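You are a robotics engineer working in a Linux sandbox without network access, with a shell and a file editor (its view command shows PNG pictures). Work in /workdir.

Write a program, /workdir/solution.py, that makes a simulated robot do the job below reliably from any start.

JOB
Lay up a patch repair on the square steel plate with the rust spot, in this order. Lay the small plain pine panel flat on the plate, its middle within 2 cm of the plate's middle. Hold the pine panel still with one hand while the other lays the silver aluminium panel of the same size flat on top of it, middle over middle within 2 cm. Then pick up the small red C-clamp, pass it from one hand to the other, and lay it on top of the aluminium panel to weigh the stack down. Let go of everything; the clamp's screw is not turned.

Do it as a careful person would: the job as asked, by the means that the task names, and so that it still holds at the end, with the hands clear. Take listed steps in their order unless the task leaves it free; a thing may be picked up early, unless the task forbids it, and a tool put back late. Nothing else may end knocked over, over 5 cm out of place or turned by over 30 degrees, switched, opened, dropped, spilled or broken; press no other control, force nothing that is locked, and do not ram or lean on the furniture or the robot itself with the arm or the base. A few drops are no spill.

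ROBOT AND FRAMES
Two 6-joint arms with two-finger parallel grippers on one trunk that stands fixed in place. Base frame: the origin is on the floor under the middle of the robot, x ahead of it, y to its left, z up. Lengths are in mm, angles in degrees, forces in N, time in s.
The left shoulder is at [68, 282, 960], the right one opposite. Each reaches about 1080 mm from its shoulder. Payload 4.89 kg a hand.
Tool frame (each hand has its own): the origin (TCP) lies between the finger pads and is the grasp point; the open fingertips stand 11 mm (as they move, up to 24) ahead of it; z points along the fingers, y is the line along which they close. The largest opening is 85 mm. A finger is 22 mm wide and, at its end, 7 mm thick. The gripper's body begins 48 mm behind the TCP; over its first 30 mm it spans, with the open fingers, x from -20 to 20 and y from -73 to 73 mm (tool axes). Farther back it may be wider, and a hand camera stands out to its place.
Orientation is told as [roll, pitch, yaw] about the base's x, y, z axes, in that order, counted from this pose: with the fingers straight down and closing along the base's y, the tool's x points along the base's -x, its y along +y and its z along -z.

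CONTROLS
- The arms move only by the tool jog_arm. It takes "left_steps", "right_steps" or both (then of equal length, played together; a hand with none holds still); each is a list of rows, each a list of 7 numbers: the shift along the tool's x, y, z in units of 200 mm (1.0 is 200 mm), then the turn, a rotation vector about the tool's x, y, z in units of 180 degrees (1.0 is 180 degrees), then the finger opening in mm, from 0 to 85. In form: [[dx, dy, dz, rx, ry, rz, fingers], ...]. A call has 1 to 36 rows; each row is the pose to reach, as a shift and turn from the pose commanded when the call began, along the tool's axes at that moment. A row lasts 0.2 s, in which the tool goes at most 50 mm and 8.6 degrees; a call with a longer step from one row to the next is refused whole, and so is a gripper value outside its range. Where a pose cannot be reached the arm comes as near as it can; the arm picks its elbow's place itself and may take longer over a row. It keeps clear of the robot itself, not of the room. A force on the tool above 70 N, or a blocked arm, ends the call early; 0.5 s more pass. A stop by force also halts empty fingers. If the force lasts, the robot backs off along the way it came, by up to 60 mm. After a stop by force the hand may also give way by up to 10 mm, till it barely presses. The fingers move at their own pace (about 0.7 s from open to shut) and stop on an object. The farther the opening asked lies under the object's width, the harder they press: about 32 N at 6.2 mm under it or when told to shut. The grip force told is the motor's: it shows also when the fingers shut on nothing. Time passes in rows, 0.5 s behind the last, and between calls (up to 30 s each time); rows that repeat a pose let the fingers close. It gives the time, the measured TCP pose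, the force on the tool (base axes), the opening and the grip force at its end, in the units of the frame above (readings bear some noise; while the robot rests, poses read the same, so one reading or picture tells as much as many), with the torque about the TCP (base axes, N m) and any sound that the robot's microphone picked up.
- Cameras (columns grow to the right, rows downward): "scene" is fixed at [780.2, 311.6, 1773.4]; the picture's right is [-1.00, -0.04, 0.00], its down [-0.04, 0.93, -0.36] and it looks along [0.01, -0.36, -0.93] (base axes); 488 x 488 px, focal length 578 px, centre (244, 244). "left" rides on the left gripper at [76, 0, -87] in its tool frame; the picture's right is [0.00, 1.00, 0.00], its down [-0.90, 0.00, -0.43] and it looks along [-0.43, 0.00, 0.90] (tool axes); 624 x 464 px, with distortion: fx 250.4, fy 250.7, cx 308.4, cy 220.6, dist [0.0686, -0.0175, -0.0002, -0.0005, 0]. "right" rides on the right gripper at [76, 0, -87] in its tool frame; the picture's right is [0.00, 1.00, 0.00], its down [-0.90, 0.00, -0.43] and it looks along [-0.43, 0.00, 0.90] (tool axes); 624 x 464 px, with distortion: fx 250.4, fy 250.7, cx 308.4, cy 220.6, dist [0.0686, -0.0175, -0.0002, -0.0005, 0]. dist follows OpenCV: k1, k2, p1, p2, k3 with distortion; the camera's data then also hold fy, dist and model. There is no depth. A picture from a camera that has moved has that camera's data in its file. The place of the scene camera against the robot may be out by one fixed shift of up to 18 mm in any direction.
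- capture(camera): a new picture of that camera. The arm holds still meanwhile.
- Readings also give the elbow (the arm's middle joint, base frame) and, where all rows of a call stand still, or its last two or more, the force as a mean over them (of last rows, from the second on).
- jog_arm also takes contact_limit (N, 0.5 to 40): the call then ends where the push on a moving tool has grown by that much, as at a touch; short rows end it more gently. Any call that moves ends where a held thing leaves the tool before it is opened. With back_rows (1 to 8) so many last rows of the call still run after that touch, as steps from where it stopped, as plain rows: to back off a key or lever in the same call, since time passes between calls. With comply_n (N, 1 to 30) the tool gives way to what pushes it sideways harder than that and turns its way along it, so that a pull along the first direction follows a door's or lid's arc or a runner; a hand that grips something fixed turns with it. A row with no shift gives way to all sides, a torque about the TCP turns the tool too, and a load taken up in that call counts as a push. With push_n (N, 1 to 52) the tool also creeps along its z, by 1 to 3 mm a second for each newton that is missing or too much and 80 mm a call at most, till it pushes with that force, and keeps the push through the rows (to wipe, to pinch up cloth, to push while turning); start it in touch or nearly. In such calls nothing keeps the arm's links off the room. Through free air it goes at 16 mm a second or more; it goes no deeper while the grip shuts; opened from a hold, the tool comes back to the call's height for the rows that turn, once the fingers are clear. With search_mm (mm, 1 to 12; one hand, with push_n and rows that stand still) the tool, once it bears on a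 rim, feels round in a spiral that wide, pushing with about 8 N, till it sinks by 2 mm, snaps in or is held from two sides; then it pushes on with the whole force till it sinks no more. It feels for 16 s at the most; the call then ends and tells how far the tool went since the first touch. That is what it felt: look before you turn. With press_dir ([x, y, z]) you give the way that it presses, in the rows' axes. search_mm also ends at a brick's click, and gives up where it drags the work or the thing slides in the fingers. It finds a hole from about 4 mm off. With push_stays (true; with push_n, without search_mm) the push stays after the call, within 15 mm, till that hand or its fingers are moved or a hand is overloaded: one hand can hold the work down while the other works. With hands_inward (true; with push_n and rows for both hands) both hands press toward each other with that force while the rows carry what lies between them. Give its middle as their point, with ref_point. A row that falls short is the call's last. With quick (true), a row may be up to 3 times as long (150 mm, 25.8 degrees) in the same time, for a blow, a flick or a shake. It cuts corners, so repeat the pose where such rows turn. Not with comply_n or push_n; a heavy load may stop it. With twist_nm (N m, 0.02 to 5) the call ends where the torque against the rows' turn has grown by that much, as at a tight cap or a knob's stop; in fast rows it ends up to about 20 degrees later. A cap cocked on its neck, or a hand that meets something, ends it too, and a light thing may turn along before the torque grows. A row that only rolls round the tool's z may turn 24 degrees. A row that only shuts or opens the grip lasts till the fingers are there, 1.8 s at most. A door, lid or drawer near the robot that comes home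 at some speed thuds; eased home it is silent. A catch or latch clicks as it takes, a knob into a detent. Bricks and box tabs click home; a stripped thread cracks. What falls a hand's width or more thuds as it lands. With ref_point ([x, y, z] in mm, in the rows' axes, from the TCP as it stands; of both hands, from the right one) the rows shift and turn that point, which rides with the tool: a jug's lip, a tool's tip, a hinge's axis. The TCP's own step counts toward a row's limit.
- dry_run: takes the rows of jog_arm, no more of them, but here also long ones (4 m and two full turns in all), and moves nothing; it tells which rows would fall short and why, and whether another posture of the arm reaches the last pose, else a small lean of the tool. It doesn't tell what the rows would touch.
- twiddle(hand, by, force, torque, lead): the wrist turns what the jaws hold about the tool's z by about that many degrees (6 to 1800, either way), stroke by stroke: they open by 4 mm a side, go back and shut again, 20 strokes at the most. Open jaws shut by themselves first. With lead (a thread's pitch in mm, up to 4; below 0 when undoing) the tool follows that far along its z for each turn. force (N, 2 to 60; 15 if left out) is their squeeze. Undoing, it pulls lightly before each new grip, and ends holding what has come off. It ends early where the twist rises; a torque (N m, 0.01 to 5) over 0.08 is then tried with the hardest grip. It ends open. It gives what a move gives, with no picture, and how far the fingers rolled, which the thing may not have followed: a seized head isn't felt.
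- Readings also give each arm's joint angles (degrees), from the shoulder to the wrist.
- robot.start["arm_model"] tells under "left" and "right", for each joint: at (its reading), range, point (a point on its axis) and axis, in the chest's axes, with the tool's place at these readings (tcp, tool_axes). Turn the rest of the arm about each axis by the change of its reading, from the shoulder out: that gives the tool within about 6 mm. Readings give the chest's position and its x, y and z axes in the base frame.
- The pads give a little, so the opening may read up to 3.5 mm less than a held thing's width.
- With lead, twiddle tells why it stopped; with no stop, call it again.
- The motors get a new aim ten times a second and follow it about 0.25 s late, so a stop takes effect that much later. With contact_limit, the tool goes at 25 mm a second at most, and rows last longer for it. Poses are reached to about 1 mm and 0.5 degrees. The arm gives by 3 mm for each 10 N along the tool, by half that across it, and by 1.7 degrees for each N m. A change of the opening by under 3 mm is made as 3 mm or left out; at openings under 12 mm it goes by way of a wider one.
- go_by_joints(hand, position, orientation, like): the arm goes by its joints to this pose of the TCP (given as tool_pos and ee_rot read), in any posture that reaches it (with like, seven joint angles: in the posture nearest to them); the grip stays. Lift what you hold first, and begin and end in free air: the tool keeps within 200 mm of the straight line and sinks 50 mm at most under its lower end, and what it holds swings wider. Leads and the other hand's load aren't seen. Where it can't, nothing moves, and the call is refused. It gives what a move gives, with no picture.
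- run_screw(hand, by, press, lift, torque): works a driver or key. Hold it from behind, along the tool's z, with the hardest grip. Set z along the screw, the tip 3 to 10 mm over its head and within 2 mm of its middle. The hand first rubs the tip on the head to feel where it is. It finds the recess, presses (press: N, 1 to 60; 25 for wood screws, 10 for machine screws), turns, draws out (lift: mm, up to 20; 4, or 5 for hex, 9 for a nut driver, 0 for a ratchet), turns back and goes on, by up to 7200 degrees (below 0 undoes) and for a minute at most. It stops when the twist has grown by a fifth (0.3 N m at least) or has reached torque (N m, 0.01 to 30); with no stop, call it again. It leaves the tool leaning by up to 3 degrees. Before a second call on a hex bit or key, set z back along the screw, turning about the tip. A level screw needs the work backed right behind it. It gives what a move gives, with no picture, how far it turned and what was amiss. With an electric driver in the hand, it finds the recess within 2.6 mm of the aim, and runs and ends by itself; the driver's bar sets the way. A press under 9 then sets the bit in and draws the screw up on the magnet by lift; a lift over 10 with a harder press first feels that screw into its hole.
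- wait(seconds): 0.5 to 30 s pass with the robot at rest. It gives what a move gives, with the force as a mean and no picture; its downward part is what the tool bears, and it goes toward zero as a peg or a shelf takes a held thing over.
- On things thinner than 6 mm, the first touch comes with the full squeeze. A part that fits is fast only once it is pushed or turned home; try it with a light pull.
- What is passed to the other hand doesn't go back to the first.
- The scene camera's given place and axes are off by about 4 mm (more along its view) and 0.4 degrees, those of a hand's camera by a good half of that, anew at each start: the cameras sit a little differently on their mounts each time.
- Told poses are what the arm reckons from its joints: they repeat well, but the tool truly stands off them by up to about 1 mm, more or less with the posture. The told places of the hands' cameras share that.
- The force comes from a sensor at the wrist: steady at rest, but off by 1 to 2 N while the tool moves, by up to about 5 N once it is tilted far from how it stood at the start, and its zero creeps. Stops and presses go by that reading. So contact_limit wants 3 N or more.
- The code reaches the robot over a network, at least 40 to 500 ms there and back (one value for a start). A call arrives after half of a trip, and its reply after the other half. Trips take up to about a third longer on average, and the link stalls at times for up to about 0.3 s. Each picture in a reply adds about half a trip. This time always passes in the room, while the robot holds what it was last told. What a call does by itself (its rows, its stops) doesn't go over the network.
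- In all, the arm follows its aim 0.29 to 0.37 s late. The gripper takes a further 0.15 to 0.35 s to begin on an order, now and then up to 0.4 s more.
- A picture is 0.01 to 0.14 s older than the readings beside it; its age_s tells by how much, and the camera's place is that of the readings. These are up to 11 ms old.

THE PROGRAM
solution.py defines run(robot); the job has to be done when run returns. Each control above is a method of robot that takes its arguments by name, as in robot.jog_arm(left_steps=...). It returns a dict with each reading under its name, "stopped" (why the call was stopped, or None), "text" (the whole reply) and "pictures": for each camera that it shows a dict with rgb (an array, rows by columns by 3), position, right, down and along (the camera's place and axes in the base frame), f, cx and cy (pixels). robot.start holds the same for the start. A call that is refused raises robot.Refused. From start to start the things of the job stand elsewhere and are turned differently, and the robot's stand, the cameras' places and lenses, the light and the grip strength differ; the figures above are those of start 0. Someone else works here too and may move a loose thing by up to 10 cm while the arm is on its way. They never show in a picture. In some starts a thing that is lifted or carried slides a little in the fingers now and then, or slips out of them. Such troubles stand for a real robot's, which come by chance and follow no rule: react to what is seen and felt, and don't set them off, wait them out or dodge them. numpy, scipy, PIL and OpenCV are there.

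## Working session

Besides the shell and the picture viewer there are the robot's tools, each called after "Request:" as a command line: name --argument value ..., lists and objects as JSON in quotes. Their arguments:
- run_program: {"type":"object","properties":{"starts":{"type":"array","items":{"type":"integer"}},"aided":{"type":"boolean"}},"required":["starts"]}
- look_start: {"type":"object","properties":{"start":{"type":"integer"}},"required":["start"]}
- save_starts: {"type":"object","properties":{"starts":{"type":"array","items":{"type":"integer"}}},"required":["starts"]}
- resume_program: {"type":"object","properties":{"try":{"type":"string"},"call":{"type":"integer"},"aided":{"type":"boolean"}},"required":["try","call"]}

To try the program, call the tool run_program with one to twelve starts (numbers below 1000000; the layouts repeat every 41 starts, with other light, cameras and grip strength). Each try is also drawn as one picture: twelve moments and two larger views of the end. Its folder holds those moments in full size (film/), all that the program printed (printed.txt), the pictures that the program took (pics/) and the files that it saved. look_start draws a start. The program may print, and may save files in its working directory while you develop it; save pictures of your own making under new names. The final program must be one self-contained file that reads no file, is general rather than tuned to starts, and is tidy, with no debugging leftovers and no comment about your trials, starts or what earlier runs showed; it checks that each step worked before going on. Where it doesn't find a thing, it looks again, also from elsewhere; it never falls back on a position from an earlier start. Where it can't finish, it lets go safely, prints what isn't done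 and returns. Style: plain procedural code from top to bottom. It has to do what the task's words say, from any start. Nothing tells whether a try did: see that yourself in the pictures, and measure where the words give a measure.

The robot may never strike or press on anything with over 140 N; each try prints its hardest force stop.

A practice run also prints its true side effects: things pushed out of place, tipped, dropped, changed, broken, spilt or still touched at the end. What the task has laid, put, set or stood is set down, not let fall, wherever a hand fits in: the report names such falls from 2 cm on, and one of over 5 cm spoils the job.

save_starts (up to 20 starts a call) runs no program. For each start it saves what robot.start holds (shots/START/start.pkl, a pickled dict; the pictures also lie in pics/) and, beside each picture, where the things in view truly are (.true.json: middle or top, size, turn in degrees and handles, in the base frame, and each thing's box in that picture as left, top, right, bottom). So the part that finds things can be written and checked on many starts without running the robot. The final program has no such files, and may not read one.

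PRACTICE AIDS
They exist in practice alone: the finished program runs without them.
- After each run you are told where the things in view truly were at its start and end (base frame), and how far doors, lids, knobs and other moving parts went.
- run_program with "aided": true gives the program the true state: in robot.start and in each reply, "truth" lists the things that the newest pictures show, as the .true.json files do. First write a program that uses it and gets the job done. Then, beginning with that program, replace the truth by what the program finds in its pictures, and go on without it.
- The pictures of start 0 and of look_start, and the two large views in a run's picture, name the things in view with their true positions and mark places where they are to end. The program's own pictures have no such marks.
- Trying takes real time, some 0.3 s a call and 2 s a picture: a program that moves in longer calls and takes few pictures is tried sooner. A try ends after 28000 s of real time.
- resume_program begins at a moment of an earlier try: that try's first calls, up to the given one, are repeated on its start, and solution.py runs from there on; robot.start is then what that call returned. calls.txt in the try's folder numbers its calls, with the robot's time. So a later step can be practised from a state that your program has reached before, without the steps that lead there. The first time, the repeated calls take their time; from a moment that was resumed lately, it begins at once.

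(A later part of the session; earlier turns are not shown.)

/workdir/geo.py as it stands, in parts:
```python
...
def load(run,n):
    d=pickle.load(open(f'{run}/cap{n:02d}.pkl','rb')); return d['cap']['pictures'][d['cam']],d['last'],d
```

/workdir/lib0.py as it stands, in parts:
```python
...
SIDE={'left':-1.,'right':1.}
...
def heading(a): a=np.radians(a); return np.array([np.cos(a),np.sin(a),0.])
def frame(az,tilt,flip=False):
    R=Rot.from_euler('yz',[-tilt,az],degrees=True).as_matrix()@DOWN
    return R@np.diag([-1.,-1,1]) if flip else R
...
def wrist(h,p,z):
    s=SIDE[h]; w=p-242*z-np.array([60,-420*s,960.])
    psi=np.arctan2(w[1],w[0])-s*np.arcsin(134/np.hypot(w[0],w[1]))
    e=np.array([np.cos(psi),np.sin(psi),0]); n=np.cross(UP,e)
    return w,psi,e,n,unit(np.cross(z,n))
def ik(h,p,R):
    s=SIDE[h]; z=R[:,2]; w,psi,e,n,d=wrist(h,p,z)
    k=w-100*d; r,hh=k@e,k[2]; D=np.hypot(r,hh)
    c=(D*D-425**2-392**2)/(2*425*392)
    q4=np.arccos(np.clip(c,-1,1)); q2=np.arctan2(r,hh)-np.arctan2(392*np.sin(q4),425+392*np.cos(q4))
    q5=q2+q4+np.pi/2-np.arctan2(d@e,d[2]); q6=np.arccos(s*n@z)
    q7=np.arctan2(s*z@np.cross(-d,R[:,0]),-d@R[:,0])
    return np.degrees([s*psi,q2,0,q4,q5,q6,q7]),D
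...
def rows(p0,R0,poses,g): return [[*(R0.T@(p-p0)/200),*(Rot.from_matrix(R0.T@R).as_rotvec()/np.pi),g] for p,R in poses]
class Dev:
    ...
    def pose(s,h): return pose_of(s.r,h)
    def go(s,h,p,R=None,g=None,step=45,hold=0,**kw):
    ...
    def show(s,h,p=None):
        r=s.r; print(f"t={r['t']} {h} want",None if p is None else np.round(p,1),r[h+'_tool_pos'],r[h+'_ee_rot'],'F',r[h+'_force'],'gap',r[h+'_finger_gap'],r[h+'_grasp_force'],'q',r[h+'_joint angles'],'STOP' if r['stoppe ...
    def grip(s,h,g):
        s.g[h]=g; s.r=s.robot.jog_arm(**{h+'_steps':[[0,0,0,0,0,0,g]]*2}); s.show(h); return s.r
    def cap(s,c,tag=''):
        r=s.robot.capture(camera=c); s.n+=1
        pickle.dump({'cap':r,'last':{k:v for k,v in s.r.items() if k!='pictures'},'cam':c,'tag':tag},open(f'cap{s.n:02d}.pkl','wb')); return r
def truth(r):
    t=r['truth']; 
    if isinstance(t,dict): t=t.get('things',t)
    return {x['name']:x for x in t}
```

View /workdir/view/a.png

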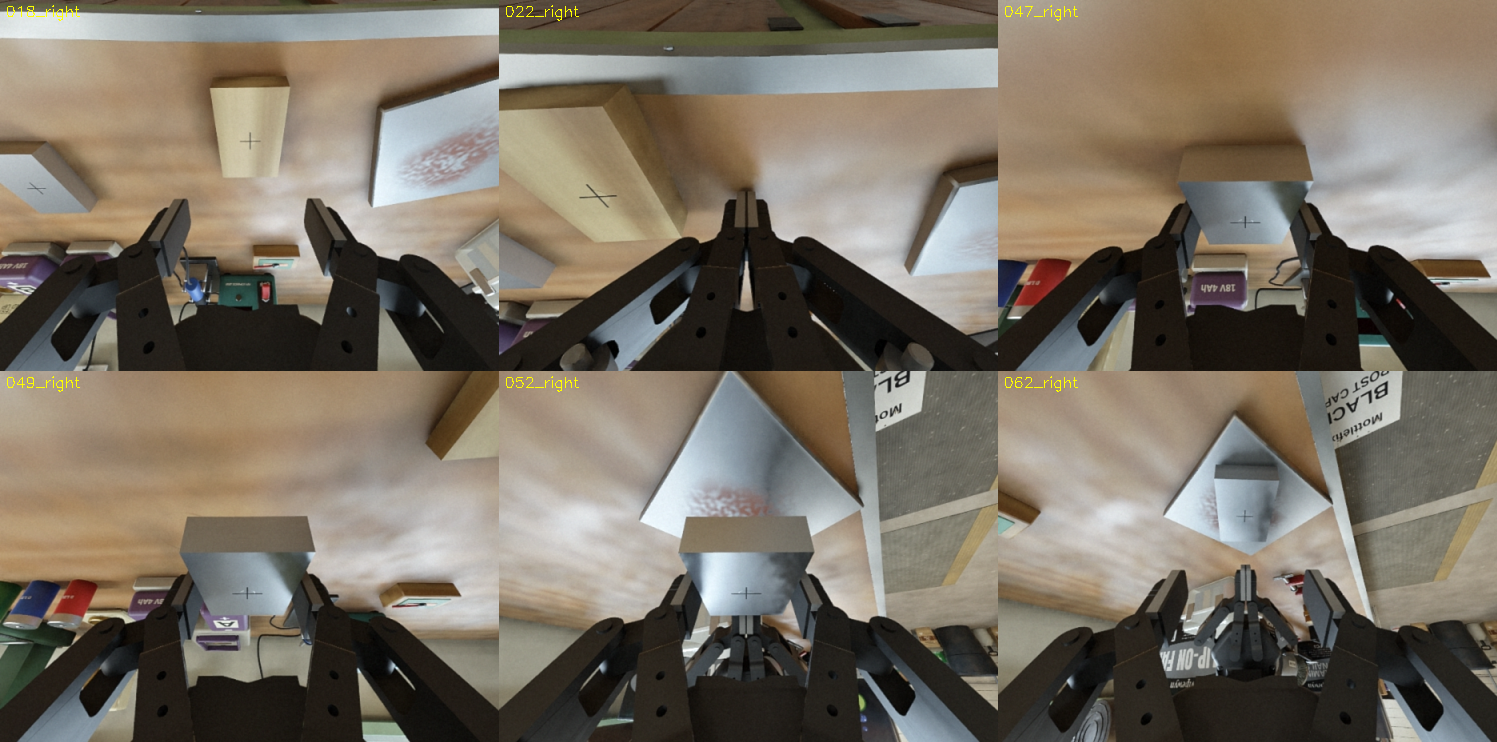

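```bash
cd /workdir
cat > study.py <<'E'
import numpy as np, json, pickle, time, sys
from scipy.spatial import cKDTree
from scipy.spatial.distance import cdist
from functools import lru_cache
from lib0 import *
TABLE=810
def tip(w): return np.sqrt(57.5**2-(w/2-5.5)**2)-33
@lru_cache(None)
def hand_balls(w):
    t=tip(w); B=[]
    for s in (-1,1):
        for x in (-6,6):
            B+=[(x,s*(w/2+4),t-5,5),(x,s*(w/2+6),t-15,6),(x,s*(w/2+7),t-26,7)]
    for s in (-1,1):
        for x in (-8,8):
            B+=[(x,s*(w/2+9),t-42,10)]
            B+=[(x,s*y,z,10) for y,z in np.linspace((w/2+24,t-47),(57+w/10,-67-.3*w),4)]
        B+=[(0,s*12,-72,25)]
    B+=[(0,0,z,41) for z in (-92,-120,-150,-180,-210,-240,-262)]
    B+=[(-45,0,-96,19),(-45,0,-117,19),(83,0,-101,23),(52,0,-116,12)]
    return np.array(B,float)
def balls(h,p,R,w):
    q,D=ik(h,p,R); W,psi,e,n,d=wrist(h,p,R[:,2]); s=SIDE[h]; base=np.array([60,-420*s,960.])
    W=W+base; k=W-100*d; f=k-127*s*n; el=base+7*s*n+425*(e*np.sin(np.radians(q[1]))+UP*np.cos(np.radians(q[1])))
    H=hand_balls(w); A=np.vstack([np.linspace(W+10*d,k-10*d,5),np.linspace(k+20*s*n,f-15*s*n,6),np.linspace(f,el,11)])
    return np.vstack([H[:,:3]@R.T+p,A]),np.r_[H[:,3],np.full(len(A),44.)],q,D
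def box_points(c,yaw,size,step=6):
    g=[np.linspace(-s/2,s/2,int(s/step)+2) for s in size]
    P=np.stack(np.meshgrid(*g),-1).reshape(-1,3); P=P[(np.abs(P)>=np.array(size)/2-1e-6).any(1)]
    return P@Rot.from_euler('z',yaw,degrees=True).as_matrix().T+c
def layout(s):
    th={}
    for ss in (s,s+41):
      for c in ['left','right','scene']:
        try: 
            for t in json.load(open(f'shots/{ss}/pics/000_{c}.true.json'))['things']: th[t['name']]=t
        except FileNotFoundError: pass
    ref={'screw assortment box':(955,174),'pipe coupling':(825,380),'terminal board':(1030,-170),'shade cloth roll':(935,630),'box':(1140,370),'soldering iron':(1145,-316)}
    off=[np.array(th[n]['centre'][:2])-ref[n] for n in ref if n in th]
    off=np.r_[off[0],0] if off else np.zeros(3)
    C=[box_points(np.array(c)+off,y,sz) for c,y,sz in [((955,174,855),8,(130,103,90)),((825,380,832),0,(30,30,44)),((1030,-170,824),90,(80,56,28)),((1140,370,905),90,(170,380,190)),((935,630,1023),5,(46,740,46)),((1050,660,1040),0,(81,840,81)),((1200,-220,860),0,(150,110,100)),((1145,-316,842),0,(205,60,64))]]
    return th,np.vstack(C)
def grasp(c,zb,az,tilt,at,w,clear=2.):
    R=frame(az,tilt); F=np.array([c[0],c[1],zb+clear+11*abs(np.sin(np.radians(tilt)))])+at*heading(az)
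    return F-tip(w)*R[:,2],R
def strain(h,p,R,w,tree):
    C,r,q,D=balls(h,p,R,w)
    D=max(D,ik(h,p+60*UP,R)[1])
    if D>813 or abs(q[6])>170 or not 12<q[5]<168: return np.inf,None
    cl=min((tree.query(C,distance_upper_bound=70)[0]-r).min(),(C[12:,2]-r[12:]).min()-TABLE+8)
    if cl<4: return np.inf,None
    return (max(0,D-790)/8)**2+(max(0,20-cl)/4)**2,(C,r,cl,D)
def apart(a,b): return (cdist(a[0],b[0])-a[1][:,None]-b[1]).min()
if __name__=='__main__':
  for s in range(41):
    th,cl=layout(s); t0=time.time()
    pl=np.array(th['hitch plate']['centre']); clamp=th['C-clamp']
    tree=cKDTree(np.vstack([cl,box_points(clamp['centre'],clamp['yaw'],clamp['size'])]))
    out=f"{s:2d} {pl[:2]}"
    for mode in ('aligned','cross'):
        best=(np.inf,)
        for ah in range(-140,61,10):
            hs=[]
            for tilt in (25,35,45,-35,-45,-55,-65):
                f=np.radians(abs(tilt)); ov=10 if mode=='aligned' else 15
                at=-45+ov-11*np.cos(f)+max(0,18-22*np.sin(f))*np.tan(f)
                p,R=grasp(pl,822,ah+180*(tilt<0),tilt,at*np.sign(tilt),56)
                c,b=strain('left',p,R,56,tree)
                if b: hs.append((c,tilt,b))
            if not hs: continue
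            ps=[]
            for az in ([ah,ah+180] if mode=='aligned' else [ah+90,ah-90]):
                for tilt in (-50,-40,-30,-20,-10,0,10,20,30,40,48):
                    for sh in (0,-15*np.sign(tilt+.1)):
                        p,R=grasp(pl+heading(ah)*(13 if mode=='aligned' else 3),842,az,tilt,5*np.tan(np.radians(tilt))+sh,56)
                        c,b=strain('right',p,R,66,tree)
                        if b: ps.append((c+abs(sh)/10+abs(tilt)/30,az,tilt,sh,b))
            for c1,t1,b1 in hs:
                for c2,az,t2,sh,b2 in ps:
                    if c1+c2<best[0]:
                        g=apart(b1,b2)
                        if g>4:
                            c=c1+c2+(max(0,15-g)/4)**2
                            if c<best[0]: best=(c,ah,t1,az,t2,sh,g,b1[2],b2[2],b1[3],b2[3])
        out+=f' | {mode} '+' '.join(f'{x:.0f}' for x in best)
    print(out,f'{time.time()-t0:.1f}s',flush=True)
E
python3 study.py
```

```text
 0 [833. -11.] | aligned 0 -110 45 70 0 0 22 22 76 783 782 | cross 0 50 -65 140 0 0 17 21 76 766 794 0.8s
 1 [831.   3.] | aligned 0 -70 45 110 0 0 22 27 76 624 794 | cross 0 -70 -65 20 10 0 17 21 76 611 749 0.6s
 2 [847. -11.] | aligned 0 30 -65 210 -10 0 19 21 76 707 769 | cross 0 50 -65 140 -10 0 17 21 76 776 788 0.6s
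 3 [882. -80.] | aligned 0 30 -65 210 -10 0 19 21 76 778 772 | cross 0 -70 -65 20 10 0 17 20 76 693 759 0.6s
 4 [795. -57.] | aligned 0 -100 45 80 0 0 22 34 76 714 731 | cross 0 -90 -65 0 0 0 17 21 76 654 737 0.7s
 5 [1029.  -84.] | aligned inf | cross inf 0.3s
 6 [731.   0.] | aligned 0 -90 45 90 0 0 22 34 76 596 704 | cross 0 -90 -65 0 0 0 17 21 76 575 709 0.7s
 7 [787.  29.] | aligned 0 -100 -55 80 0 0 20 22 76 683 763 | cross 0 -70 -65 20 0 0 17 21 76 559 771 0.8s
 8 [829. -10.] | aligned 0 -110 45 70 0 0 22 25 76 779 779 | cross 0 -100 -65 -10 0 0 17 21 76 729 787 0.7s
 9 [753.  10.] | aligned 0 -100 45 80 0 0 22 34 76 657 726 | cross 0 -90 -65 0 0 0 17 21 76 595 732 0.8s
10 [870. -87.] | aligned 0 -90 45 90 0 0 22 25 76 755 788 | cross 0 -70 -65 20 0 0 17 19 76 684 793 0.6s
11 [1024.   33.] | aligned inf | cross inf 0.3s
12 [ 789. -255.] | aligned 0 -100 45 80 0 0 22 34 76 790 663 | cross 0 -100 -65 -10 0 0 17 21 76 773 667 0.5s
13 [832. -52.] | aligned 0 -100 45 80 0 0 22 25 76 748 765 | cross 0 -90 -65 0 0 0 17 21 76 689 771 0.7s
14 [934.  -6.] | aligned inf | cross 19 -20 45 70 20 -15 5 12 75 672 810 0.4s
15 [1014.  -71.] | aligned inf | cross inf 0.3s
16 [878. -58.] | aligned 0 30 -65 210 -10 0 19 21 76 761 777 | cross 1 40 -65 130 -20 0 18 21 75 793 789 0.6s
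17 [1013.   -2.] | aligned inf | cross inf 0.3s
18 [912. -12.] | aligned 17 40 -65 220 -10 15 5 21 76 789 813 | cross 2 -40 -55 50 20 0 10 20 75 641 778 0.5s
19 [981. -76.] | aligned inf | cross 16 -40 45 50 20 -15 5 13 55 748 808 0.3s
20 [853. -47.] | aligned 0 -80 45 100 0 0 22 23 76 691 790 | cross 0 40 -65 130 -10 0 17 21 76 767 784 0.6s
21 [1004.   11.] | aligned inf | cross inf 0.3s
22 [769.   0.] | aligned 0 -110 45 70 0 0 22 27 76 719 732 | cross 0 -100 -65 -10 0 0 17 21 76 669 740 0.7s
23 [868.  -2.] | aligned 0 30 -65 210 -10 0 19 21 76 717 792 | cross 1 50 -65 140 -20 0 18 21 42 785 794 0.6s
24 [ 912. -100.] | aligned 18 -80 -35 100 48 0 43 5 46 786 801 | cross 2 -40 -55 50 20 0 10 26 75 681 748 0.5s
25 [1005.    8.] | aligned inf | cross inf 0.3s
26 [973. -76.] | aligned inf | cross 14 -40 -45 50 20 -15 5 12 55 741 800 0.4s
27 [ 879. -194.] | aligned 0 -80 45 100 0 0 22 34 76 775 766 | cross 1 -90 -65 0 0 0 17 16 76 791 766 0.5s
28 [700. -21.] | aligned 0 -120 45 60 0 0 22 29 76 703 663 | cross 0 -100 -65 -10 0 0 17 21 76 603 672 0.7s
29 [783.  27.] | aligned 0 -70 45 110 0 0 22 34 76 570 765 | cross 0 30 -65 120 0 0 17 21 76 636 770 0.7s
30 [765. -76.] | aligned 0 -110 -55 70 0 0 20 22 76 734 695 | cross 0 20 -65 110 0 0 17 21 76 664 707 0.7s
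31 [834. -10.] | aligned 0 -70 45 110 0 0 22 33 76 631 791 | cross 0 -70 -65 20 0 0 17 21 76 619 792 0.6s
32 [1007.  -47.] | aligned inf | cross inf 0.2s
33 [916. -16.] | aligned inf | cross 2 -40 -55 50 20 0 10 19 75 646 780 0.5s
34 [988. -13.] | aligned inf | cross inf 0.4s
35 [868. -34.] | aligned 0 30 -65 210 -10 0 19 21 76 738 778 | cross 1 40 -65 130 -20 0 18 21 75 770 792 0.6s
36 [966. -14.] | aligned inf | cross inf 0.4s
37 [1013.  -81.] | aligned inf | cross 19 -40 -55 50 30 -15 7 7 51 763 802 0.3s
38 [848.  20.] | aligned 0 40 -65 220 -10 0 19 21 76 719 785 | cross 0 -70 -65 20 10 0 17 21 76 622 772 0.6s
39 [ 739. -189.] | aligned 0 -110 45 70 0 0 22 34 76 753 631 | cross 0 -100 -65 -10 0 0 17 21 76 694 637 0.7s
40 [1029.  -44.] | aligned inf | cross inf 0.3s
```

```bash
cd /workdir; cat > study2.py <<'E'
from study import *
for s in [36,25,5,11,40]:
    th,cl=layout(s); pl=np.array(th['hitch plate']['centre']); tree=cKDTree(cl)
    print('==',s,pl,th.get('screw assortment box',{}).get('centre'))
    for h in ('left','right'):
        print(h,'rows tilt, cols az; D-800/clear')
        azs=range(-70,31,10) if h=='left' else range(-20,81,10)
        print('    ',*[f'{a:8d}' for a in azs])
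        for tilt in ((30,40,48,-35,-45,-55,-65) if h=='left' else (20,30,40,48,-40,-55)):
            o=f'{tilt:4d}'
            for ah in azs:
                f=np.radians(abs(tilt))
                at=-45+15-11*np.cos(f)+max(0,18-22*np.sin(f))*np.tan(f) if h=='left' else 5*np.tan(f)-15
                p,R=grasp(pl,822 if h=='left' else 842,ah+180*(tilt<0),tilt,at*np.sign(tilt),56)
                C,r,q,D=balls(h,p,R,56); d=tree.query(C)[0]-r
                o+=f' {D-800:4.0f}/{min(d.min(),99):3.0f}' if D<815 and abs(q[6])<172 else '       q7' if D<815 else '        .'
            print(o)
E
python3 study2.py
```

```text
== 36 [966. -14. 816.] [905.0, 174.0, 855.0]
left rows tilt, cols az; D-800/clear
          -70      -60      -50      -40      -30      -20      -10        0       10       20       30
  30  -10/-15  -29/-16  -44/-21  -53/ -0  -58/ 29  -57/ 36  -51/ 47  -40/ 60  -24/ 62   -4/ 51        .
  40  -32/-10  -54/ -8  -71/-17  -82/ -1  -87/ 18  -86/ 28  -78/ 41  -64/ 56  -45/ 63  -22/ 50    5/ 38
  48  -45/-14  -69/-12  -87/-19  -99/  1 -104/ 11 -102/ 23  -93/ 37  -78/ 55  -57/ 64  -31/ 50   -2/ 36
 -35  -22/-11  -43/ -4  -58/  4  -69/ 16  -73/ 23       q7       q7  -53/ 58  -36/ 63  -14/ 51   11/ 39
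 -45  -41/-16  -64/-14  -82/-14  -93/  5  -99/ 13       q7       q7  -73/ 55  -53/ 64  -28/ 50   -0/ 37
 -55  -52/-27  -76/-27  -95/-21 -108/ -7 -114/  7       q7       q7  -84/ 55  -61/ 66  -34/ 51   -4/ 35
 -65  -51/-35  -74/-35  -93/-35 -108/-16       q7       q7       q7  -81/ 56  -56/ 66  -26/ 50    4/ 34
right rows tilt, cols az; D-800/clear
          -20      -10        0       10       20       30       40       50       60       70       80
  20        .   11/ 66    2/ 72   -4/ 69   -7/ 65   -7/ 63   -4/ 63    2/ 65   12/ 67        .        .
  30   -3/ 55  -18/ 61  -31/ 68  -40/ 67  -44/ 62  -44/ 59  -40/ 59  -32/ 59  -19/ 62   -2/ 60        .
  40  -22/ 45  -41/ 53  -56/ 64  -67/ 65  -73/ 58  -74/ 55  -69/ 54  -59/ 54  -44/ 56  -24/ 42    0/ 31
  48  -31/ 37  -52/ 47  -70/ 60  -82/ 63  -89/ 56  -90/ 51  -85/ 49  -74/ 50  -58/ 49  -37/ 28  -11/ 13
 -40  -22/ 45  -41/ 53  -56/ 64       q7       q7  -74/ 55  -69/ 54  -59/ 54  -44/ 56  -24/ 59    0/ 54
 -55  -33/ 33  -56/ 44  -75/ 58       q7       q7  -98/ 48  -92/ 46  -81/ 45  -65/ 46  -44/ 35  -18/ 26
== 25 [1005.    8.  816.] None
left rows tilt, cols az; D-800/clear
          -70      -60      -50      -40      -30      -20      -10        0       10       20       30
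  30        .    1/-16  -15/-20  -25/ -2  -31/ 10  -31/ 16  -26/ 25  -16/ 37   -1/ 53        .        .
  40   -0/-18  -24/-14  -42/-20  -54/ -4  -60/ -3  -60/  5  -53/ 18  -41/ 34  -23/ 53   -1/ 69        .
  48  -13/-33  -38/-29  -57/-21  -70/-10  -77/ -7  -77/ -1  -69/ 14  -55/ 34  -35/ 54  -10/ 72        .
 -35   10/-16  -12/-16  -29/-17  -41/ -2  -46/  4       q7       q7  -29/ 35  -13/ 53    7/ 68        .
 -45   -9/-27  -33/-23  -52/-16  -65/ -7  -71/ -8       q7       q7  -50/ 34  -31/ 53   -7/ 71        .
 -55  -20/-38  -45/-37  -65/-29  -79/-23  -86/ -7       q7       q7  -62/ 34  -40/ 55  -14/ 73        .
 -65  -19/-35  -42/-34  -63/-36  -79/-24  -87/ -6       q7       q7  -60/ 37  -35/ 57   -7/ 73        .
right rows tilt, cols az; D-800/clear
          -20      -10        0       10       20       30       40       50       60       70       80
  20        .        .        .        .        .        .        .        .        .        .        .
  30        .        .   14/ 46    5/ 56    1/ 64    1/ 72    5/ 76   13/ 77        .        .        .
  40        .    4/ 33  -11/ 43  -22/ 54  -28/ 66  -28/ 73  -24/ 71  -14/ 71    1/ 67        .        .
  48   14/ 17   -7/ 26  -24/ 38  -37/ 53  -44/ 67  -45/ 70  -40/ 66  -29/ 65  -13/ 59    7/ 37        .
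 -40        .    4/ 33  -11/ 43       q7       q7  -28/ 73  -24/ 71  -14/ 71    1/ 73        .        .
 -55   12/ 10  -11/ 21  -30/ 35       q7       q7  -53/ 68  -47/ 61  -36/ 58  -20/ 58    1/ 44        .
== 5 [1029.  -84.  816.] [955.0, 124.0, 855.0]
left rows tilt, cols az; D-800/clear
          -70      -60      -50      -40      -30      -20      -10        0       10       20       30
  30        .        .        .        .        .        .        .        .        .        .        .
  40        .        .        .    5/ 12    2/ 39    4/ 49   13/ 60        .        .        .        .
  48        .        .   -1/-11  -11/ 10  -15/ 33  -12/ 44   -2/ 56   14/ 56        .        .        .
 -35        .        .        .        .        .        .        .        .        .        .        .
 -45        .        .    4/  7   -6/ 24  -10/ 35       q7    3/ 56        .        .        .        .
 -55        .    8/-14   -9/ -7  -21/  6       q7       q7       q7    7/ 58        .        .        .
 -65        .   11/-34   -8/-33  -21/-11       q7       q7       q7   10/ 58        .        .        .
right rows tilt, cols az; D-800/clear
          -20      -10        0       10       20       30       40       50       60       70       80
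  20        .        .        .        .        .        .        .        .        .        .        .
  30        .    8/ 64   -3/ 57   -9/ 51  -12/ 48  -10/ 47   -3/ 46    7/ 47        .        .        .
  40    1/ 65  -16/ 64  -29/ 55  -38/ 48  -41/ 44  -39/ 42  -31/ 41  -19/ 41   -2/ 43        .        .
  48   -9/ 58  -28/ 63  -43/ 53  -53/ 45  -57/ 40  -55/ 38  -47/ 36  -33/ 37  -15/ 38    8/ 19        .
 -40    1/ 65  -16/ 64  -29/ 55       q7       q7  -39/ 42  -31/ 41  -19/ 41   -2/ 43        .        .
 -55  -13/ 54  -34/ 62  -50/ 51       q7       q7  -63/ 34  -54/ 32  -40/ 33  -21/ 34    2/ 29        .
== 11 [1024.   33.  816.] [905.0, 224.0, 855.0]
left rows tilt, cols az; D-800/clear
          -70      -60      -50      -40      -30      -20      -10        0       10       20       30
  30        .   12/-21   -4/-11  -16/  7  -22/ 28  -23/ 47  -19/ 57  -10/ 57    4/ 48        .        .
  40   12/-25  -12/-13  -31/-18  -44/  0  -51/ 23  -52/ 37  -47/ 41  -35/ 44  -19/ 45    3/ 36        .
  48   -0/-11  -26/ -9  -46/-20  -61/ -3  -68/ 20  -69/ 24  -63/ 31  -50/ 34  -31/ 34   -7/ 33        .
 -35        .   -1/ -7  -19/ 12  -31/ 26  -38/ 34       q7       q7  -24/ 54   -8/ 46   12/ 38        .
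 -45    4/-15  -22/-16  -41/ -4  -55/ 13  -63/ 25       q7       q7  -45/ 36  -27/ 37   -4/ 34        .
 -55   -8/-26  -33/-22  -54/-12  -69/ -2  -78/ 14       q7       q7  -57/ 37  -36/ 36  -10/ 29        .
 -65   -7/-41  -31/-40  -52/-35  -69/-26  -78/-10       q7       q7  -55/ 43  -32/ 37   -4/ 22        .
right rows tilt, cols az; D-800/clear
          -20      -10        0       10       20       30       40       50       60       70       80
  20        .        .        .        .        .        .        .        .        .        .        .
  30        .        .        .        .        .        .        .        .        .        .        .
  40        .        .        .    7/ 59    1/ 55   -1/ 52    4/ 47   13/ 35        .        .        .
  48        .        .    5/ 63   -8/ 56  -15/ 52  -17/ 49  -12/ 36   -2/ 20   13/ 11        .        .
 -40        .        .        .       q7       q7   -1/ 52    4/ 53   13/ 57        .        .        .
 -55        .        .   -1/ 61       q7       q7  -25/ 45  -20/ 41   -9/ 29    7/ 26        .        .
== 40 [1029.  -44.  816.] [905.0, 124.0, 855.0]
left rows tilt, cols az; D-800/clear
          -70      -60      -50      -40      -30      -20      -10        0       10       20       30
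  30        .        .        .        .   13/  6   14/ 25        .        .        .        .        .
  40        .        .   -1/-10  -11/-21  -16/  1  -15/ 17   -7/ 30    6/ 34        .        .        .
  48        .    2/-18  -16/-12  -28/-19  -33/ -2  -32/ 12  -23/ 13   -8/ 17   13/ 19        .        .
 -35        .        .   12/ -8    2/  7   -3/ 13       q7    5/ 33        .        .        .        .
 -45        .    6/-14  -11/-15  -23/ -8  -28/  2       q7       q7   -3/ 22        .        .        .
 -55        .   -6/-27  -24/-27  -37/-17  -43/ -3       q7       q7  -14/ 17    8/ 17        .        .
 -65        .   -3/-35  -23/-38  -37/-34       q7       q7       q7  -12/ 23   13/ 23        .        .
right rows tilt, cols az; D-800/clear
          -20      -10        0       10       20       30       40       50       60       70       80
  20        .        .        .        .        .        .        .        .        .        .        .
  30        .        .   13/ 58    6/ 68    2/ 76    3/ 75    9/ 70        .        .        .        .
  40        .    1/ 43  -13/ 54  -22/ 66  -27/ 74  -26/ 71  -19/ 53   -8/ 37    8/ 30        .        .
  48    9/ 27  -11/ 37  -27/ 49  -38/ 64  -43/ 71  -42/ 65  -35/ 42  -23/ 21   -5/ 10        .        .
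 -40        .    1/ 43  -13/ 54       q7       q7  -26/ 71  -19/ 71   -8/ 66    8/ 61        .        .
 -55    6/ 22  -16/ 33  -33/ 47       q7       q7  -50/ 62  -42/ 54  -29/ 40  -12/ 32   10/ 28        .
```

```bash
cd /workdir; cat > study3.py <<'E'
from study import *
pl=np.array([850,0,816.])
for ov,off,sh in [(15,3,-15),(12,8,-15),(12,12,-15),(12,12,-25)]:
  for rel in (90,80,70):
    print('ov',ov,'off',off,'shift',sh,'rel',rel,' cols placer tilt 30 40 48 -30 -40 -50 -60')
    for tilt in (30,40,48,-35,-45,-55,-65):
        f=np.radians(abs(tilt)); ah=-30
        at=-45+ov-11*np.cos(f)+max(0,18-22*np.sin(f))*np.tan(f)
        p,R=grasp(pl,822,ah+180*(tilt<0),tilt,at*np.sign(tilt),56); a=balls('left',p,R,56)
        o=f'{tilt:5d}:'
        for t2 in (30,40,48,-30,-40,-50,-60):
            p,R=grasp(pl+off*heading(ah),842,ah+rel+180*(t2<0),t2,(5*np.tan(np.radians(abs(t2)))+sh)*np.sign(t2),56); b=balls('right',p,R,64)
            o+=f'{apart(a,b):5.0f}'
        if tilt in (30,40,48,-45,-65): print(o)
E
python3 study3.py
```

```text
ov 15 off 3 shift -15 rel 90  cols placer tilt 30 40 48 -30 -40 -50 -60
   30:   -5  -10  -15   -5  -10  -16  -17
   40:   -1   -7  -11   -1   -7  -12  -14
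   48:    4   -1   -5    4   -1   -5   -8
  -45:    2   -3   -7    2   -3   -8  -10
  -65:    6    7    7    6    7    7    3
ov 15 off 3 shift -15 rel 80  cols placer tilt 30 40 48 -30 -40 -50 -60
   30:   -9  -14  -15   -9  -14  -15  -15
   40:   -1   -6  -12   -1   -6  -14  -12
   48:    2   -3   -7    2   -3   -8  -13
  -45:    1   -4   -8    1   -4   -9  -13
  -65:   11    6    2   11    6    1   -5
ov 15 off 3 shift -15 rel 70  cols placer tilt 30 40 48 -30 -40 -50 -60
   30:  -19  -16  -13  -19  -16  -14  -14
   40:   -6   -5  -13   -6   -5  -16  -13
   48:    4   -1   -5    4   -1   -6  -10
  -45:    1   -3   -8    1   -3  -10  -11
  -65:   13    7    2   13    7    0   -6
ov 12 off 8 shift -15 rel 90  cols placer tilt 30 40 48 -30 -40 -50 -60
   30:   -2   -8  -11   -2   -8  -12  -12
   40:    3   -2   -4    3   -2   -5   -6
   48:    8    5    2    8    5    2    0
  -45:    6    2   -0    6    2   -1   -2
  -65:   10   10   10   10   10   10    9
ov 12 off 8 shift -15 rel 80  cols placer tilt 30 40 48 -30 -40 -50 -60
   30:   -2  -10  -16   -2  -10  -16  -14
   40:    0   -5   -8    0   -5   -9  -14
   48:    4   -1   -4    4   -1   -5   -9
  -45:    2   -2   -6    2   -2   -7  -11
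  -65:   13   10    6   13   10    5    1
ov 12 off 8 shift -15 rel 70  cols placer tilt 30 40 48 -30 -40 -50 -60
   30:  -13  -14  -14  -13  -14  -14  -12
   40:    1   -1   -8    1   -1  -10  -13
   48:    7    0   -5    7    0   -6  -12
  -45:    6   -1   -6    6   -1   -7  -13
  -65:   15    9    4   15    9    3   -3
ov 12 off 12 shift -15 rel 90  cols placer tilt 30 40 48 -30 -40 -50 -60
   30:   -0   -5   -8   -0   -5   -8   -8
   40:    5    2   -1    5    2   -1   -2
   48:   10    8    6   10    8    5    4
  -45:    8    6    3    8    6    3    2
  -65:   12   13   12   12   13   12   11
ov 12 off 12 shift -15 rel 80  cols placer tilt 30 40 48 -30 -40 -50 -60
   30:   -2   -7  -12   -2   -7  -13  -15
   40:    2   -3   -7    2   -3   -8  -11
   48:    6    1   -2    6    1   -3   -6
  -45:    4   -0   -4    4   -0   -5   -8
  -65:   14   12    9   14   12    8    4
ov 12 off 12 shift -15 rel 70  cols placer tilt 30 40 48 -30 -40 -50 -60
   30:  -10  -11  -14  -10  -11  -14  -12
   40:    5   -1   -7    5   -1   -8  -15
   48:    8    1   -4    8    1   -5  -10
  -45:    7    0   -5    7    0   -6  -11
  -65:   17   11    6   17   11    5   -1
ov 12 off 12 shift -25 rel 90  cols placer tilt 30 40 48 -30 -40 -50 -60
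   30:   -2   -4   -5   -2   -4   -5   -4
   40:    4    2    2    4    2    1    1
   48:    9    8    7    9    8    7    6
  -45:    8    6    5    8    6    5    4
  -65:    9    9    9    9    9    9   10
ov 12 off 12 shift -25 rel 80  cols placer tilt 30 40 48 -30 -40 -50 -60
   30:   -4  -10  -15   -4  -10  -16  -17
   40:    1   -5   -9    1   -5  -10  -12
   48:    5    1   -3    5    1   -4   -6
  -45:    4   -2   -5    4   -2   -6   -8
  -65:    7    8    8    7    8    8    5
ov 12 off 12 shift -25 rel 70  cols placer tilt 30 40 48 -30 -40 -50 -60
   30:   -6  -14  -15   -6  -14  -14  -16
   40:    0   -5  -11    0   -5  -13  -15
   48:    3   -2   -7    3   -2   -8  -14
  -45:    2   -4   -8    2   -4   -9  -15
  -65:   10    7    3   10    7    2   -4
```

```bash
cd /workdir; cat > study4.py <<'E'
from study import *
import sys
for s in map(int,sys.argv[1:]):
    th,cl=layout(s); t0=time.time()
    pl=np.array(th['hitch plate']['centre']); clamp=th['C-clamp']
    tree=cKDTree(np.vstack([cl,box_points(clamp['centre'],clamp['yaw'],clamp['size'])]))
    res=[]
    top=np.array([pl[0],pl[1],842.])
    for a in range(-20,91,10):
        u,m=heading(a),heading(a+90); ps=[]
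        for tilt in (0,10,20,30,40,48):
            for sh in (0,-15):
                p,R=grasp(pl-12*m,842,a,tilt,5*np.tan(np.radians(tilt))+sh,56)
                c,b=strain('right',p,R,64,tree)
                if b: ps.append((c+abs(sh)/10+abs(tilt)/30,tilt,sh,b))
        if not ps: continue
        for ah in range(-60,21,10):
            if not 30<=a-ah<=140: continue
            for tilt in (35,45,55,65):
                for roll in (0,90,180,270):
                    R=frame(ah,tilt)@Rot.from_euler('z',roll,degrees=True).as_matrix()
                    K=np.array([(x,y,24.2) for x in(-11,11) for y in (-7,7)])@R.T
                    low=K[K[:,2]<K[:,2].min()+.5]; lead=low[np.argmin(low@m)]
                    off=3.5+lead@m-(K@m).min()+2.5
                    if off>14.5: continue
                    for spot in (-30,0,30):
                        p=top+24.5*m+spot*u-lead
                        c1,b1=strain('left',p,R,0,tree)
                        if not b1: continue
                        for c2,t2,sh,b2 in ps:
                            if c1+c2>12: continue
                            g=apart(b1,(b2[0]-(off-12)*m,b2[1]))
                            if g>4: res.append((c1+c2+(max(0,15-g)/4)**2+(off-10)/2,a,t2,sh,ah,tilt,roll,spot,off,g,b1[2],b2[2],b1[3],b2[3]))
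    res.sort(); print(s,pl[:2],len(res),f'{time.time()-t0:.1f}s')
    seen=set()
    for r in res:
        if r[6] not in seen: seen.add(r[6]); print('   cost %.1f a %d tilt %d sh %d | ah %d tilt %d roll %d spot %d off %.1f | gap %.0f cl %.0f %.0f D %.0f %.0f'%r)
E
python3 study4.py 0 5 11 14 15 17 21 25 32 33 36 40
```

```text
0 [833. -11.] 2850 1.1s
   cost 1.3 a 40 tilt 10 sh 0 | ah -50 tilt 65 roll 90 spot 30 off 11.9 | gap 15 cl 22 76 D 605 748
   cost 1.3 a 40 tilt 10 sh 0 | ah -50 tilt 65 roll 270 spot 30 off 11.9 | gap 15 cl 22 76 D 605 748
   cost 2.5 a 80 tilt 0 sh -15 | ah -60 tilt 65 roll 180 spot 30 off 12.0 | gap 19 cl 33 76 D 588 792
   cost 3.6 a 80 tilt 0 sh -15 | ah -60 tilt 55 roll 0 spot 30 off 14.1 | gap 17 cl 24 76 D 590 792
5 [1029.  -84.] 37 0.5s
   cost 5.4 a 50 tilt 48 sh 0 | ah -20 tilt 55 roll 270 spot 30 off 13.5 | gap 10 cl 18 38 D 795 789
   cost 15.7 a 60 tilt 48 sh -15 | ah -10 tilt 55 roll 90 spot 0 off 13.5 | gap 5 cl 13 29 D 794 798
11 [1024.   33.] 5 0.4s
   cost 9.2 a 40 tilt 48 sh -15 | ah 0 tilt 35 roll 90 spot 30 off 13.4 | gap 12 cl 28 28 D 805 794
   cost 15.5 a 40 tilt 48 sh -15 | ah -30 tilt 55 roll 270 spot 0 off 13.5 | gap 5 cl 12 28 D 738 794
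14 [934.  -6.] 201 0.8s
   cost 2.0 a 70 tilt 40 sh 0 | ah 10 tilt 65 roll 90 spot 30 off 11.1 | gap 16 cl 19 65 D 697 773
   cost 2.4 a 80 tilt 48 sh 0 | ah 10 tilt 65 roll 270 spot 30 off 11.6 | gap 18 cl 19 22 D 693 783
15 [1014.  -71.] 5 0.7s
   cost 15.5 a 50 tilt 40 sh -15 | ah -20 tilt 65 roll 270 spot 0 off 11.6 | gap 5 cl 11 36 D 763 782
17 [1013.   -2.] 6 0.6s
   cost 11.0 a 40 tilt 48 sh -15 | ah 0 tilt 35 roll 90 spot 30 off 13.4 | gap 12 cl 26 40 D 809 770
   cost 15.3 a 50 tilt 48 sh -15 | ah -20 tilt 55 roll 270 spot 0 off 13.5 | gap 5 cl 12 21 D 737 784
21 [1004.   11.] 6 0.6s
   cost 5.8 a 40 tilt 48 sh -15 | ah 0 tilt 35 roll 90 spot 30 off 13.4 | gap 12 cl 26 46 D 795 767
   cost 18.7 a 60 tilt 48 sh -15 | ah -10 tilt 55 roll 270 spot 0 off 13.5 | gap 5 cl 12 14 D 727 798
25 [1005.    8.] 6 0.6s
   cost 6.3 a 40 tilt 48 sh -15 | ah 0 tilt 35 roll 90 spot 30 off 13.4 | gap 12 cl 26 46 D 798 766
   cost 20.0 a 60 tilt 48 sh -15 | ah -10 tilt 55 roll 270 spot 0 off 13.5 | gap 5 cl 9 46 D 729 798
32 [1007.  -47.] 4 0.7s
   cost 14.1 a 60 tilt 48 sh -15 | ah -10 tilt 55 roll 270 spot 0 off 13.5 | gap 5 cl 13 46 D 756 784
33 [916. -16.] 842 1.0s
   cost 2.5 a 50 tilt 20 sh 0 | ah -30 tilt 65 roll 270 spot 30 off 11.8 | gap 17 cl 16 74 D 658 785
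   cost 2.7 a 50 tilt 20 sh 0 | ah -20 tilt 55 roll 90 spot 30 off 13.5 | gap 13 cl 19 74 D 661 785
   cost 4.7 a 90 tilt 48 sh -15 | ah -40 tilt 65 roll 180 spot 30 off 13.1 | gap 21 cl 21 46 D 641 790
   cost 12.4 a 90 tilt 48 sh -15 | ah -50 tilt 55 roll 0 spot 30 off 14.1 | gap 20 cl 9 46 D 654 790
36 [966. -14.] 45 0.8s
   cost 5.1 a 70 tilt 40 sh -15 | ah 0 tilt 55 roll 270 spot 30 off 13.5 | gap 12 cl 21 36 D 711 792
   cost 5.4 a 40 tilt 48 sh -15 | ah 0 tilt 35 roll 90 spot 30 off 13.4 | gap 12 cl 26 41 D 771 722
40 [1029.  -44.] 0 0.6s
```

```bash
cd /workdir; cat > exp3.py <<'E'
def tip(w): return 11+np.sqrt(57.5**2-(37-(85-w)/2)**2)-44
def run(robot):
    d=Dev(robot); T=truth(robot.start)
    d.go('left',[650,20,1050],frame(-90,60),g=0,hold=3)
    d.go('right',[650,-100,1050],frame(90,60),g=0,hold=3)
    p0,R0=d.pose('right'); pl,Rl=d.pose('left')
    # tips facing: gap between upper corners
    y_touch=pl[1]-2*(24.2*np.sin(np.radians(60))+11*.5)
    for gap in (30,20,15,10,6,3,0,-5):
        P=[(np.array([650,y_touch-gap,1050.]),R0)]
        r=robot.dry_run(right_steps=rows(p0,R0,P,0)); print('tips',gap,r['text'][:400])
    r=d.go('right',[650,y_touch-5,1050],frame(90,60),step=5,contact_limit=5); print('want y',y_touch-5); d.cap('scene'); d.cap('right')
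    d.go('right',[650,-120,1050],frame(90,60))
    # bodies side by side: left vertical, right tilted
    d.go('left',[650,20,1050],frame(-90,0),g=0,hold=1)
    d.go('right',[650,-150,1050],frame(90,10),g=0,hold=1)
    p0,R0=d.pose('right')
    for y in range(-130,-70,5):
        r=robot.dry_run(right_steps=rows(p0,R0,[(np.array([650,y,1050.]),R0)],0)); print('blocks',y,'gap~',20-58-(y+58*np.cos(.1745)-85*np.sin(.1745)),r['text'][:300])
    d.go('right',[650,-250,1050],frame(0,0),g=85)
    pl=np.array(T['hitch plate']['centre'])
    R=frame(-30,45)@Rot.from_euler('z',90,degrees=True).as_matrix()
    p=np.array([pl[0]-30,pl[1],822+7*.707+24.2*.707])
    d.go('left',[650,50,1000],R); d.go('left',p+[0,0,60],R); d.go('left',p+[0,0,6],R,step=15); d.go('left',p-[0,0,6],R,step=2,contact_limit=4)
    p0,R0=d.pose('left')
    d.r=robot.jog_arm(left_steps=[[0,0,0,0,0,0,0]]*6,push_n=8,press_dir=list(R0.T@-UP),push_stays=True); print(d.r['text'][:500]); d.show('left')
    d.go('right',[700,-300,1000],frame(0,20)); d.show('left'); d.cap('right')
    d.go('right',[700,-250,1050],frame(0,20),step=3,contact_limit=4); d.show('left')
    d.grip('right',0); d.show('left')
    d.r=robot.wait(seconds=10); d.show('left')
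    d.go('left',p+[0,0,60],R)
E
cat lib0.py exp3.py > solution.py
```

```text
(no output)
```

Request:
run_program --starts '[6]' --aided true

```text
start 6: the program ran to its end; ended at 60 s after 41 calls; force stops 0; side effects: none; picture: runs/006_start6/film.png
truly, at the start (base frame, mm): pine cleat middle [848.0, -391.0, 820.0], turned 0.0 degrees; hitch plate middle [731.0, 0.0, 816.0], turned -92.0 degrees; aluminium spacer middle [684.0, -142.0, 820.0], turned 0.0 degrees; C-clamp middle [674.0, 316.0, 818.0], turned 29.0 degrees; pipe coupling middle [775.0, 330.0, 832.0], turned -107.0 degrees; screw assortment box middle [905.0, 124.0, 855.0], turned 8.0 degrees; shade cloth roll middle [885.0, 580.0, 1023.0], turned 5.0 degrees; grinding wheel middle [990.0, 481.0, 917.0], turned to 0.0 degrees (shut 0.0, open 360.0)
truly, at the end (base frame, mm): pine cleat middle [848.0, -391.0, 820.0], turned 0.0 degrees; hitch plate middle [731.0, 0.0, 816.0], turned -92.0 degrees; aluminium spacer middle [684.0, -142.0, 820.0], turned 0.0 degrees; C-clamp middle [674.0, 316.0, 818.0], turned 29.0 degrees; screw assortment box middle [905.0, 124.0, 855.0], turned 8.0 degrees; pipe coupling middle [775.0, 330.0, 832.0], turned -107.0 degrees; terminal board middle [980.0, -220.0, 824.0], turned -90.0 degrees; soldering station switch middle [1060.0, -234.0, 853.0], turned to -0.0 degrees (shut 0.0, open 50.0); soldering iron middle [1095.0, -366.0, 860.0], turned -90.0 degrees; drill battery A middle [975.0, -520.0, 838.0], turned -90.0 degrees
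truly, parts that move: grinding wheel turns from 0 (shut) to 360 (open) degrees: 0 at the start, 0 to 0 on the way, 0 at the end; soldering station switch turns from 0 (shut) to 50 (open) degrees: -0 at the start, -0 to -0 on the way, -0 at the end
0, 111.9, 175.9, 81.8, -98.3]  
t=31.4 left want [701.    0.  904.1] [700.3, 0.1, 903.3] [44.9, 0.0, -120.2] F [0.4, 0.3, 1.5] gap 0.0 26.1 q [21.1, 36.5, 0.0, 102.8, 183.9, 83.6, -96.5]  
t=33.1 left want [701.    0.  850.1] [702.0, -0.4, 850.3] [45.1, 0.0, -120.2] F [-0.6, 0.7, 0.9] gap 0.0 26.1 q [21.1, 42.5, 0.0, 102.9, 190.1, 83.5, -96.5]  
t=35.3 left want [701.    0.  838.1] [700.8, -0.0, 842.2] [45.0, 0.0, -119.7] F [1.2, -0.4, 2.0] gap 0.0 25.5 q [21.2, 43.4, 0.0, 103.0, 191.1, 84.0, -96.0] STOP stopped in row 7 (left hand): the force on the tool changed by as much as was asked; the commanded pose now lies on the row's line, as far along as the tool got
t: 37.4
left_tool_pos: [700.6, 0.1, 842.1]
left_ee_rot: [45.4, 0.0, -119.7]
left_force: [-0.5, 0.1, 8.7]
left_mean force: [-0.22, 0.38, 7.02]
left_still pressing with: 8
left_wrist_torque: [0.1, 0.07, 0.08]
left_finger_gap: 0.0
left_grasp_force: 25.9
left_joint angles: [21.2, 43.5, 0.0, 103.1, 191.8, 83.9, -96.0]
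left_elbow: [330.0, 308.0, 1268.0]
right_tool_pos: [649.4, -249.8, 1049.3]
right_ee_rot: [0.4, 0.3, 0.1]
right_force: [-0.8, 0.9, -0.2]
right_mean force: [-0.65, 0.61, 0.03]
right_wrist
t=37.4 left want None [700.6, 0.1, 842.1] [45.4, 0.0, -119.7] F [-0.5, 0.1, 8.7] gap 0.0 25.9 q [21.2, 43.5, 0.0, 103.1, 191.8, 83.9, -96.0]  
t=38.9 right want [ 700 -300 1000] [700.0, -300.0, 1000.3] [0.3, -19.8, 0.1] F [-0.5, 2.3, 0.3] gap 85.2 0.1 q [-1.6, 15.0, 0.0, 101.7, 136.5, 89.1, -1.6]  
t=38.9 left want None [700.7, 0.1, 842.1] [45.3, 0.0, -119.8] F [-0.2, 0.5, 7.4] gap 0.0 25.6 q [21.2, 43.5, 0.0, 103.1, 191.5, 83.9, -96.0]  
t=45.8 right want [ 700 -250 1050] [700.3, -249.8, 1049.3] [-0.3, -20.1, 0.0] F [-1.1, 0.6, 0.1] gap 85.2 0.0 q [3.8, 14.1, 0.0, 95.2, 129.4, 91.6, 3.6]  
t=45.8 left want None [700.6, 0.1, 842.1] [45.4, 0.0, -119.7] F [0.0, 0.3, 8.6] gap 0.0 25.6 q [21.2, 43.5, 0.0, 103.1, 191.8, 84.0, -96.0]  
t=48.1 right want None [699.7, -249.9, 1049.9] [0.0, -20.3, -0.1] F [-0.9, 0.5, 0.7] gap 0.0 23.5 q [3.7, 13.9, 0.0, 95.5, 129.6, 91.3, 3.6]  
t=48.1 left want None [700.6, 0.1, 842.1] [45.4, 0.0, -119.7] F [-0.2, 0.6, 8.6] gap 0.0 26.2 q [21.2, 43.5, 0.0, 103.1, 191.8, 84.0, -96.0]  
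t=58.8 left want None [700.6, 0.1, 842.1] [45.4, 0.0, -119.7] F [0.0, 0.4, 8.8] gap 0.0 25.8 q [21.2, 43.5, 0.0, 103.1, 191.8, 83.9, -96.0]  
t=60.1 left want [701.    0.  904.1] [701.9, -0.3, 900.7] [44.5, -0.1, -120.2] F [0.7, -0.1, 0.2] gap 0.0 25.9 q [21.1, 36.8, 0.0, 102.4, 183.4, 83.5, -96.5]
```

```bash
cd /workdir; head -40 runs/006_start6/printed.txt | cut -c1-400
```

```text
t=4.7 left want [ 650   20 1050] [649.3, 20.0, 1049.7] [0.2, -60.0, -90.0] F [0.7, 1.0, 2.8] gap 0.0 25.7 q [5.4, 23.1, 0.0, 97.1, 129.9, 30.5, -78.9]  
t=9.2 right want [ 650 -100 1050] [650.3, -100.3, 1050.4] [-0.1, -59.8, 90.0] F [-0.9, -0.9, 1.1] gap 0.0 19.9 q [-2.3, 19.0, 0.0, 98.8, 114.1, 30.2, -94.4]  
tips 30 every row is in reach
tips 20 every row is in reach
tips 15 every row is in reach
tips 10 every row is in reach
tips 6 every row is in reach
tips 3 every row is in reach
tips 0 every row is in reach
tips -5 every row is in reach
t=14.5 right want [ 650.   -37.9 1050. ] [649.6, -37.6, 1050.4] [-0.3, -60.2, 90.2] F [-1.3, -1.1, 0.8] gap 0.0 19.7 q [3.7, 22.1, 0.0, 97.7, 126.4, 30.0, -82.5]  
want y -37.91562954316683
t=16.4 right want [ 650 -120 1050] [650.2, -119.9, 1050.2] [0.5, -60.2, 89.7] F [-0.8, -0.8, 0.8] gap 0.0 19.2 q [-4.3, 18.5, 0.0, 98.6, 109.1, 30.2, -98.9]  
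t=19.3 left want [ 650   20 1050] [650.9, 19.9, 1051.0] [-0.1, 0.0, -90.4] F [-0.1, 0.3, -0.5] gap 0.0 25.6 q [23.3, 29.8, 0.0, 65.5, 95.2, 90.0, -67.1]  
t=21.8 right want [ 650 -150 1050] [650.3, -150.6, 1049.7] [-0.3, -9.8, 90.1] F [-0.2, -0.4, 0.2] gap 0.0 19.8 q [8.9, 18.3, 0.0, 83.3, 103.4, 80.3, -81.0]  
blocks -130 gap~ 49.63815771639834 every row is in reach
blocks -125 gap~ 44.63815771639834 every row is in reach
blocks -120 gap~ 39.63815771639834 every row is in reach
blocks -115 gap~ 34.63815771639834 every row is in reach
blocks -110 gap~ 29.63815771639834 every row is in reach
blocks -105 gap~ 24.638157716398347 every row is in reach
blocks -100 gap~ 19.638157716398347 every row is in reach
blocks -95 gap~ 14.638157716398347 every row is in reach
blocks -90 gap~ 9.638157716398347 every row is in reach
blocks -85 gap~ 4.6381577163983465 every row is in reach
blocks -80 gap~ -0.3618422836016535 every row is in reach
blocks -75 gap~ -5.3618422836016535 every row is in reach
t=27.6 right want [ 650 -250 1050] [649.6, -250.0, 1049.1] [0.4, 0.3, 0.1] F [-0.6, 0.5, -0.6] gap 85.2 0.1 q [3.3, 15.7, 0.0, 85.7, 101.1, 89.6, 3.2]  
t=29.9 left want [ 650   50 1000] [649.5, 50.2, 1000.1] [45.0, 0.0, -119.7] F [-0.1, 0.3, 1.0] gap 0.0 25.8 q [18.1, 19.5, 0.0, 111.9, 175.9, 81.8, -98.3]  
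t=31.4 left want [701.    0.  904.1] [700.3, 0.1, 903.3] [44.9, 0.0, -120.2] F [0.4, 0.3, 1.5] gap 0.0 26.1 q [21.1, 36.5, 0.0, 102.8, 183.9, 83.6, -96.5]  
t=33.1 left want [701.    0.  850.1] [702.0, -0.4, 850.3] [45.1, 0.0, -120.2] F [-0.6, 0.7, 0.9] gap 0.0 26.1 q [21.1, 42.5, 0.0, 102.9, 190.1, 83.5, -96.5]  
t=35.3 left want [701.    0.  838.1] [700.8, -0.0, 842.2] [45.0, 0.0, -119.7] F [1.2, -0.4, 2.0] gap 0.0 25.5 q [21.2, 43.4, 0.0, 103.0, 191.1, 84.0, -96.0] STOP stopped in row 7 (left hand): the force on the tool changed by as much as was asked; the commanded pose now lies on the row's line, as far along as the tool got
t: 37.4
left_tool_pos: [700.6, 0.1, 842.1]
left_ee_rot: [45.4, 0.0, -119.7]
left_force: [-0.5, 0.1, 8.7]
left_mean force: [-0.22, 0.38, 7.02]
left_still pressing with: 8
left_wrist_torque: [0.1, 0.07, 0.08]
left_finger_gap: 0.0
```

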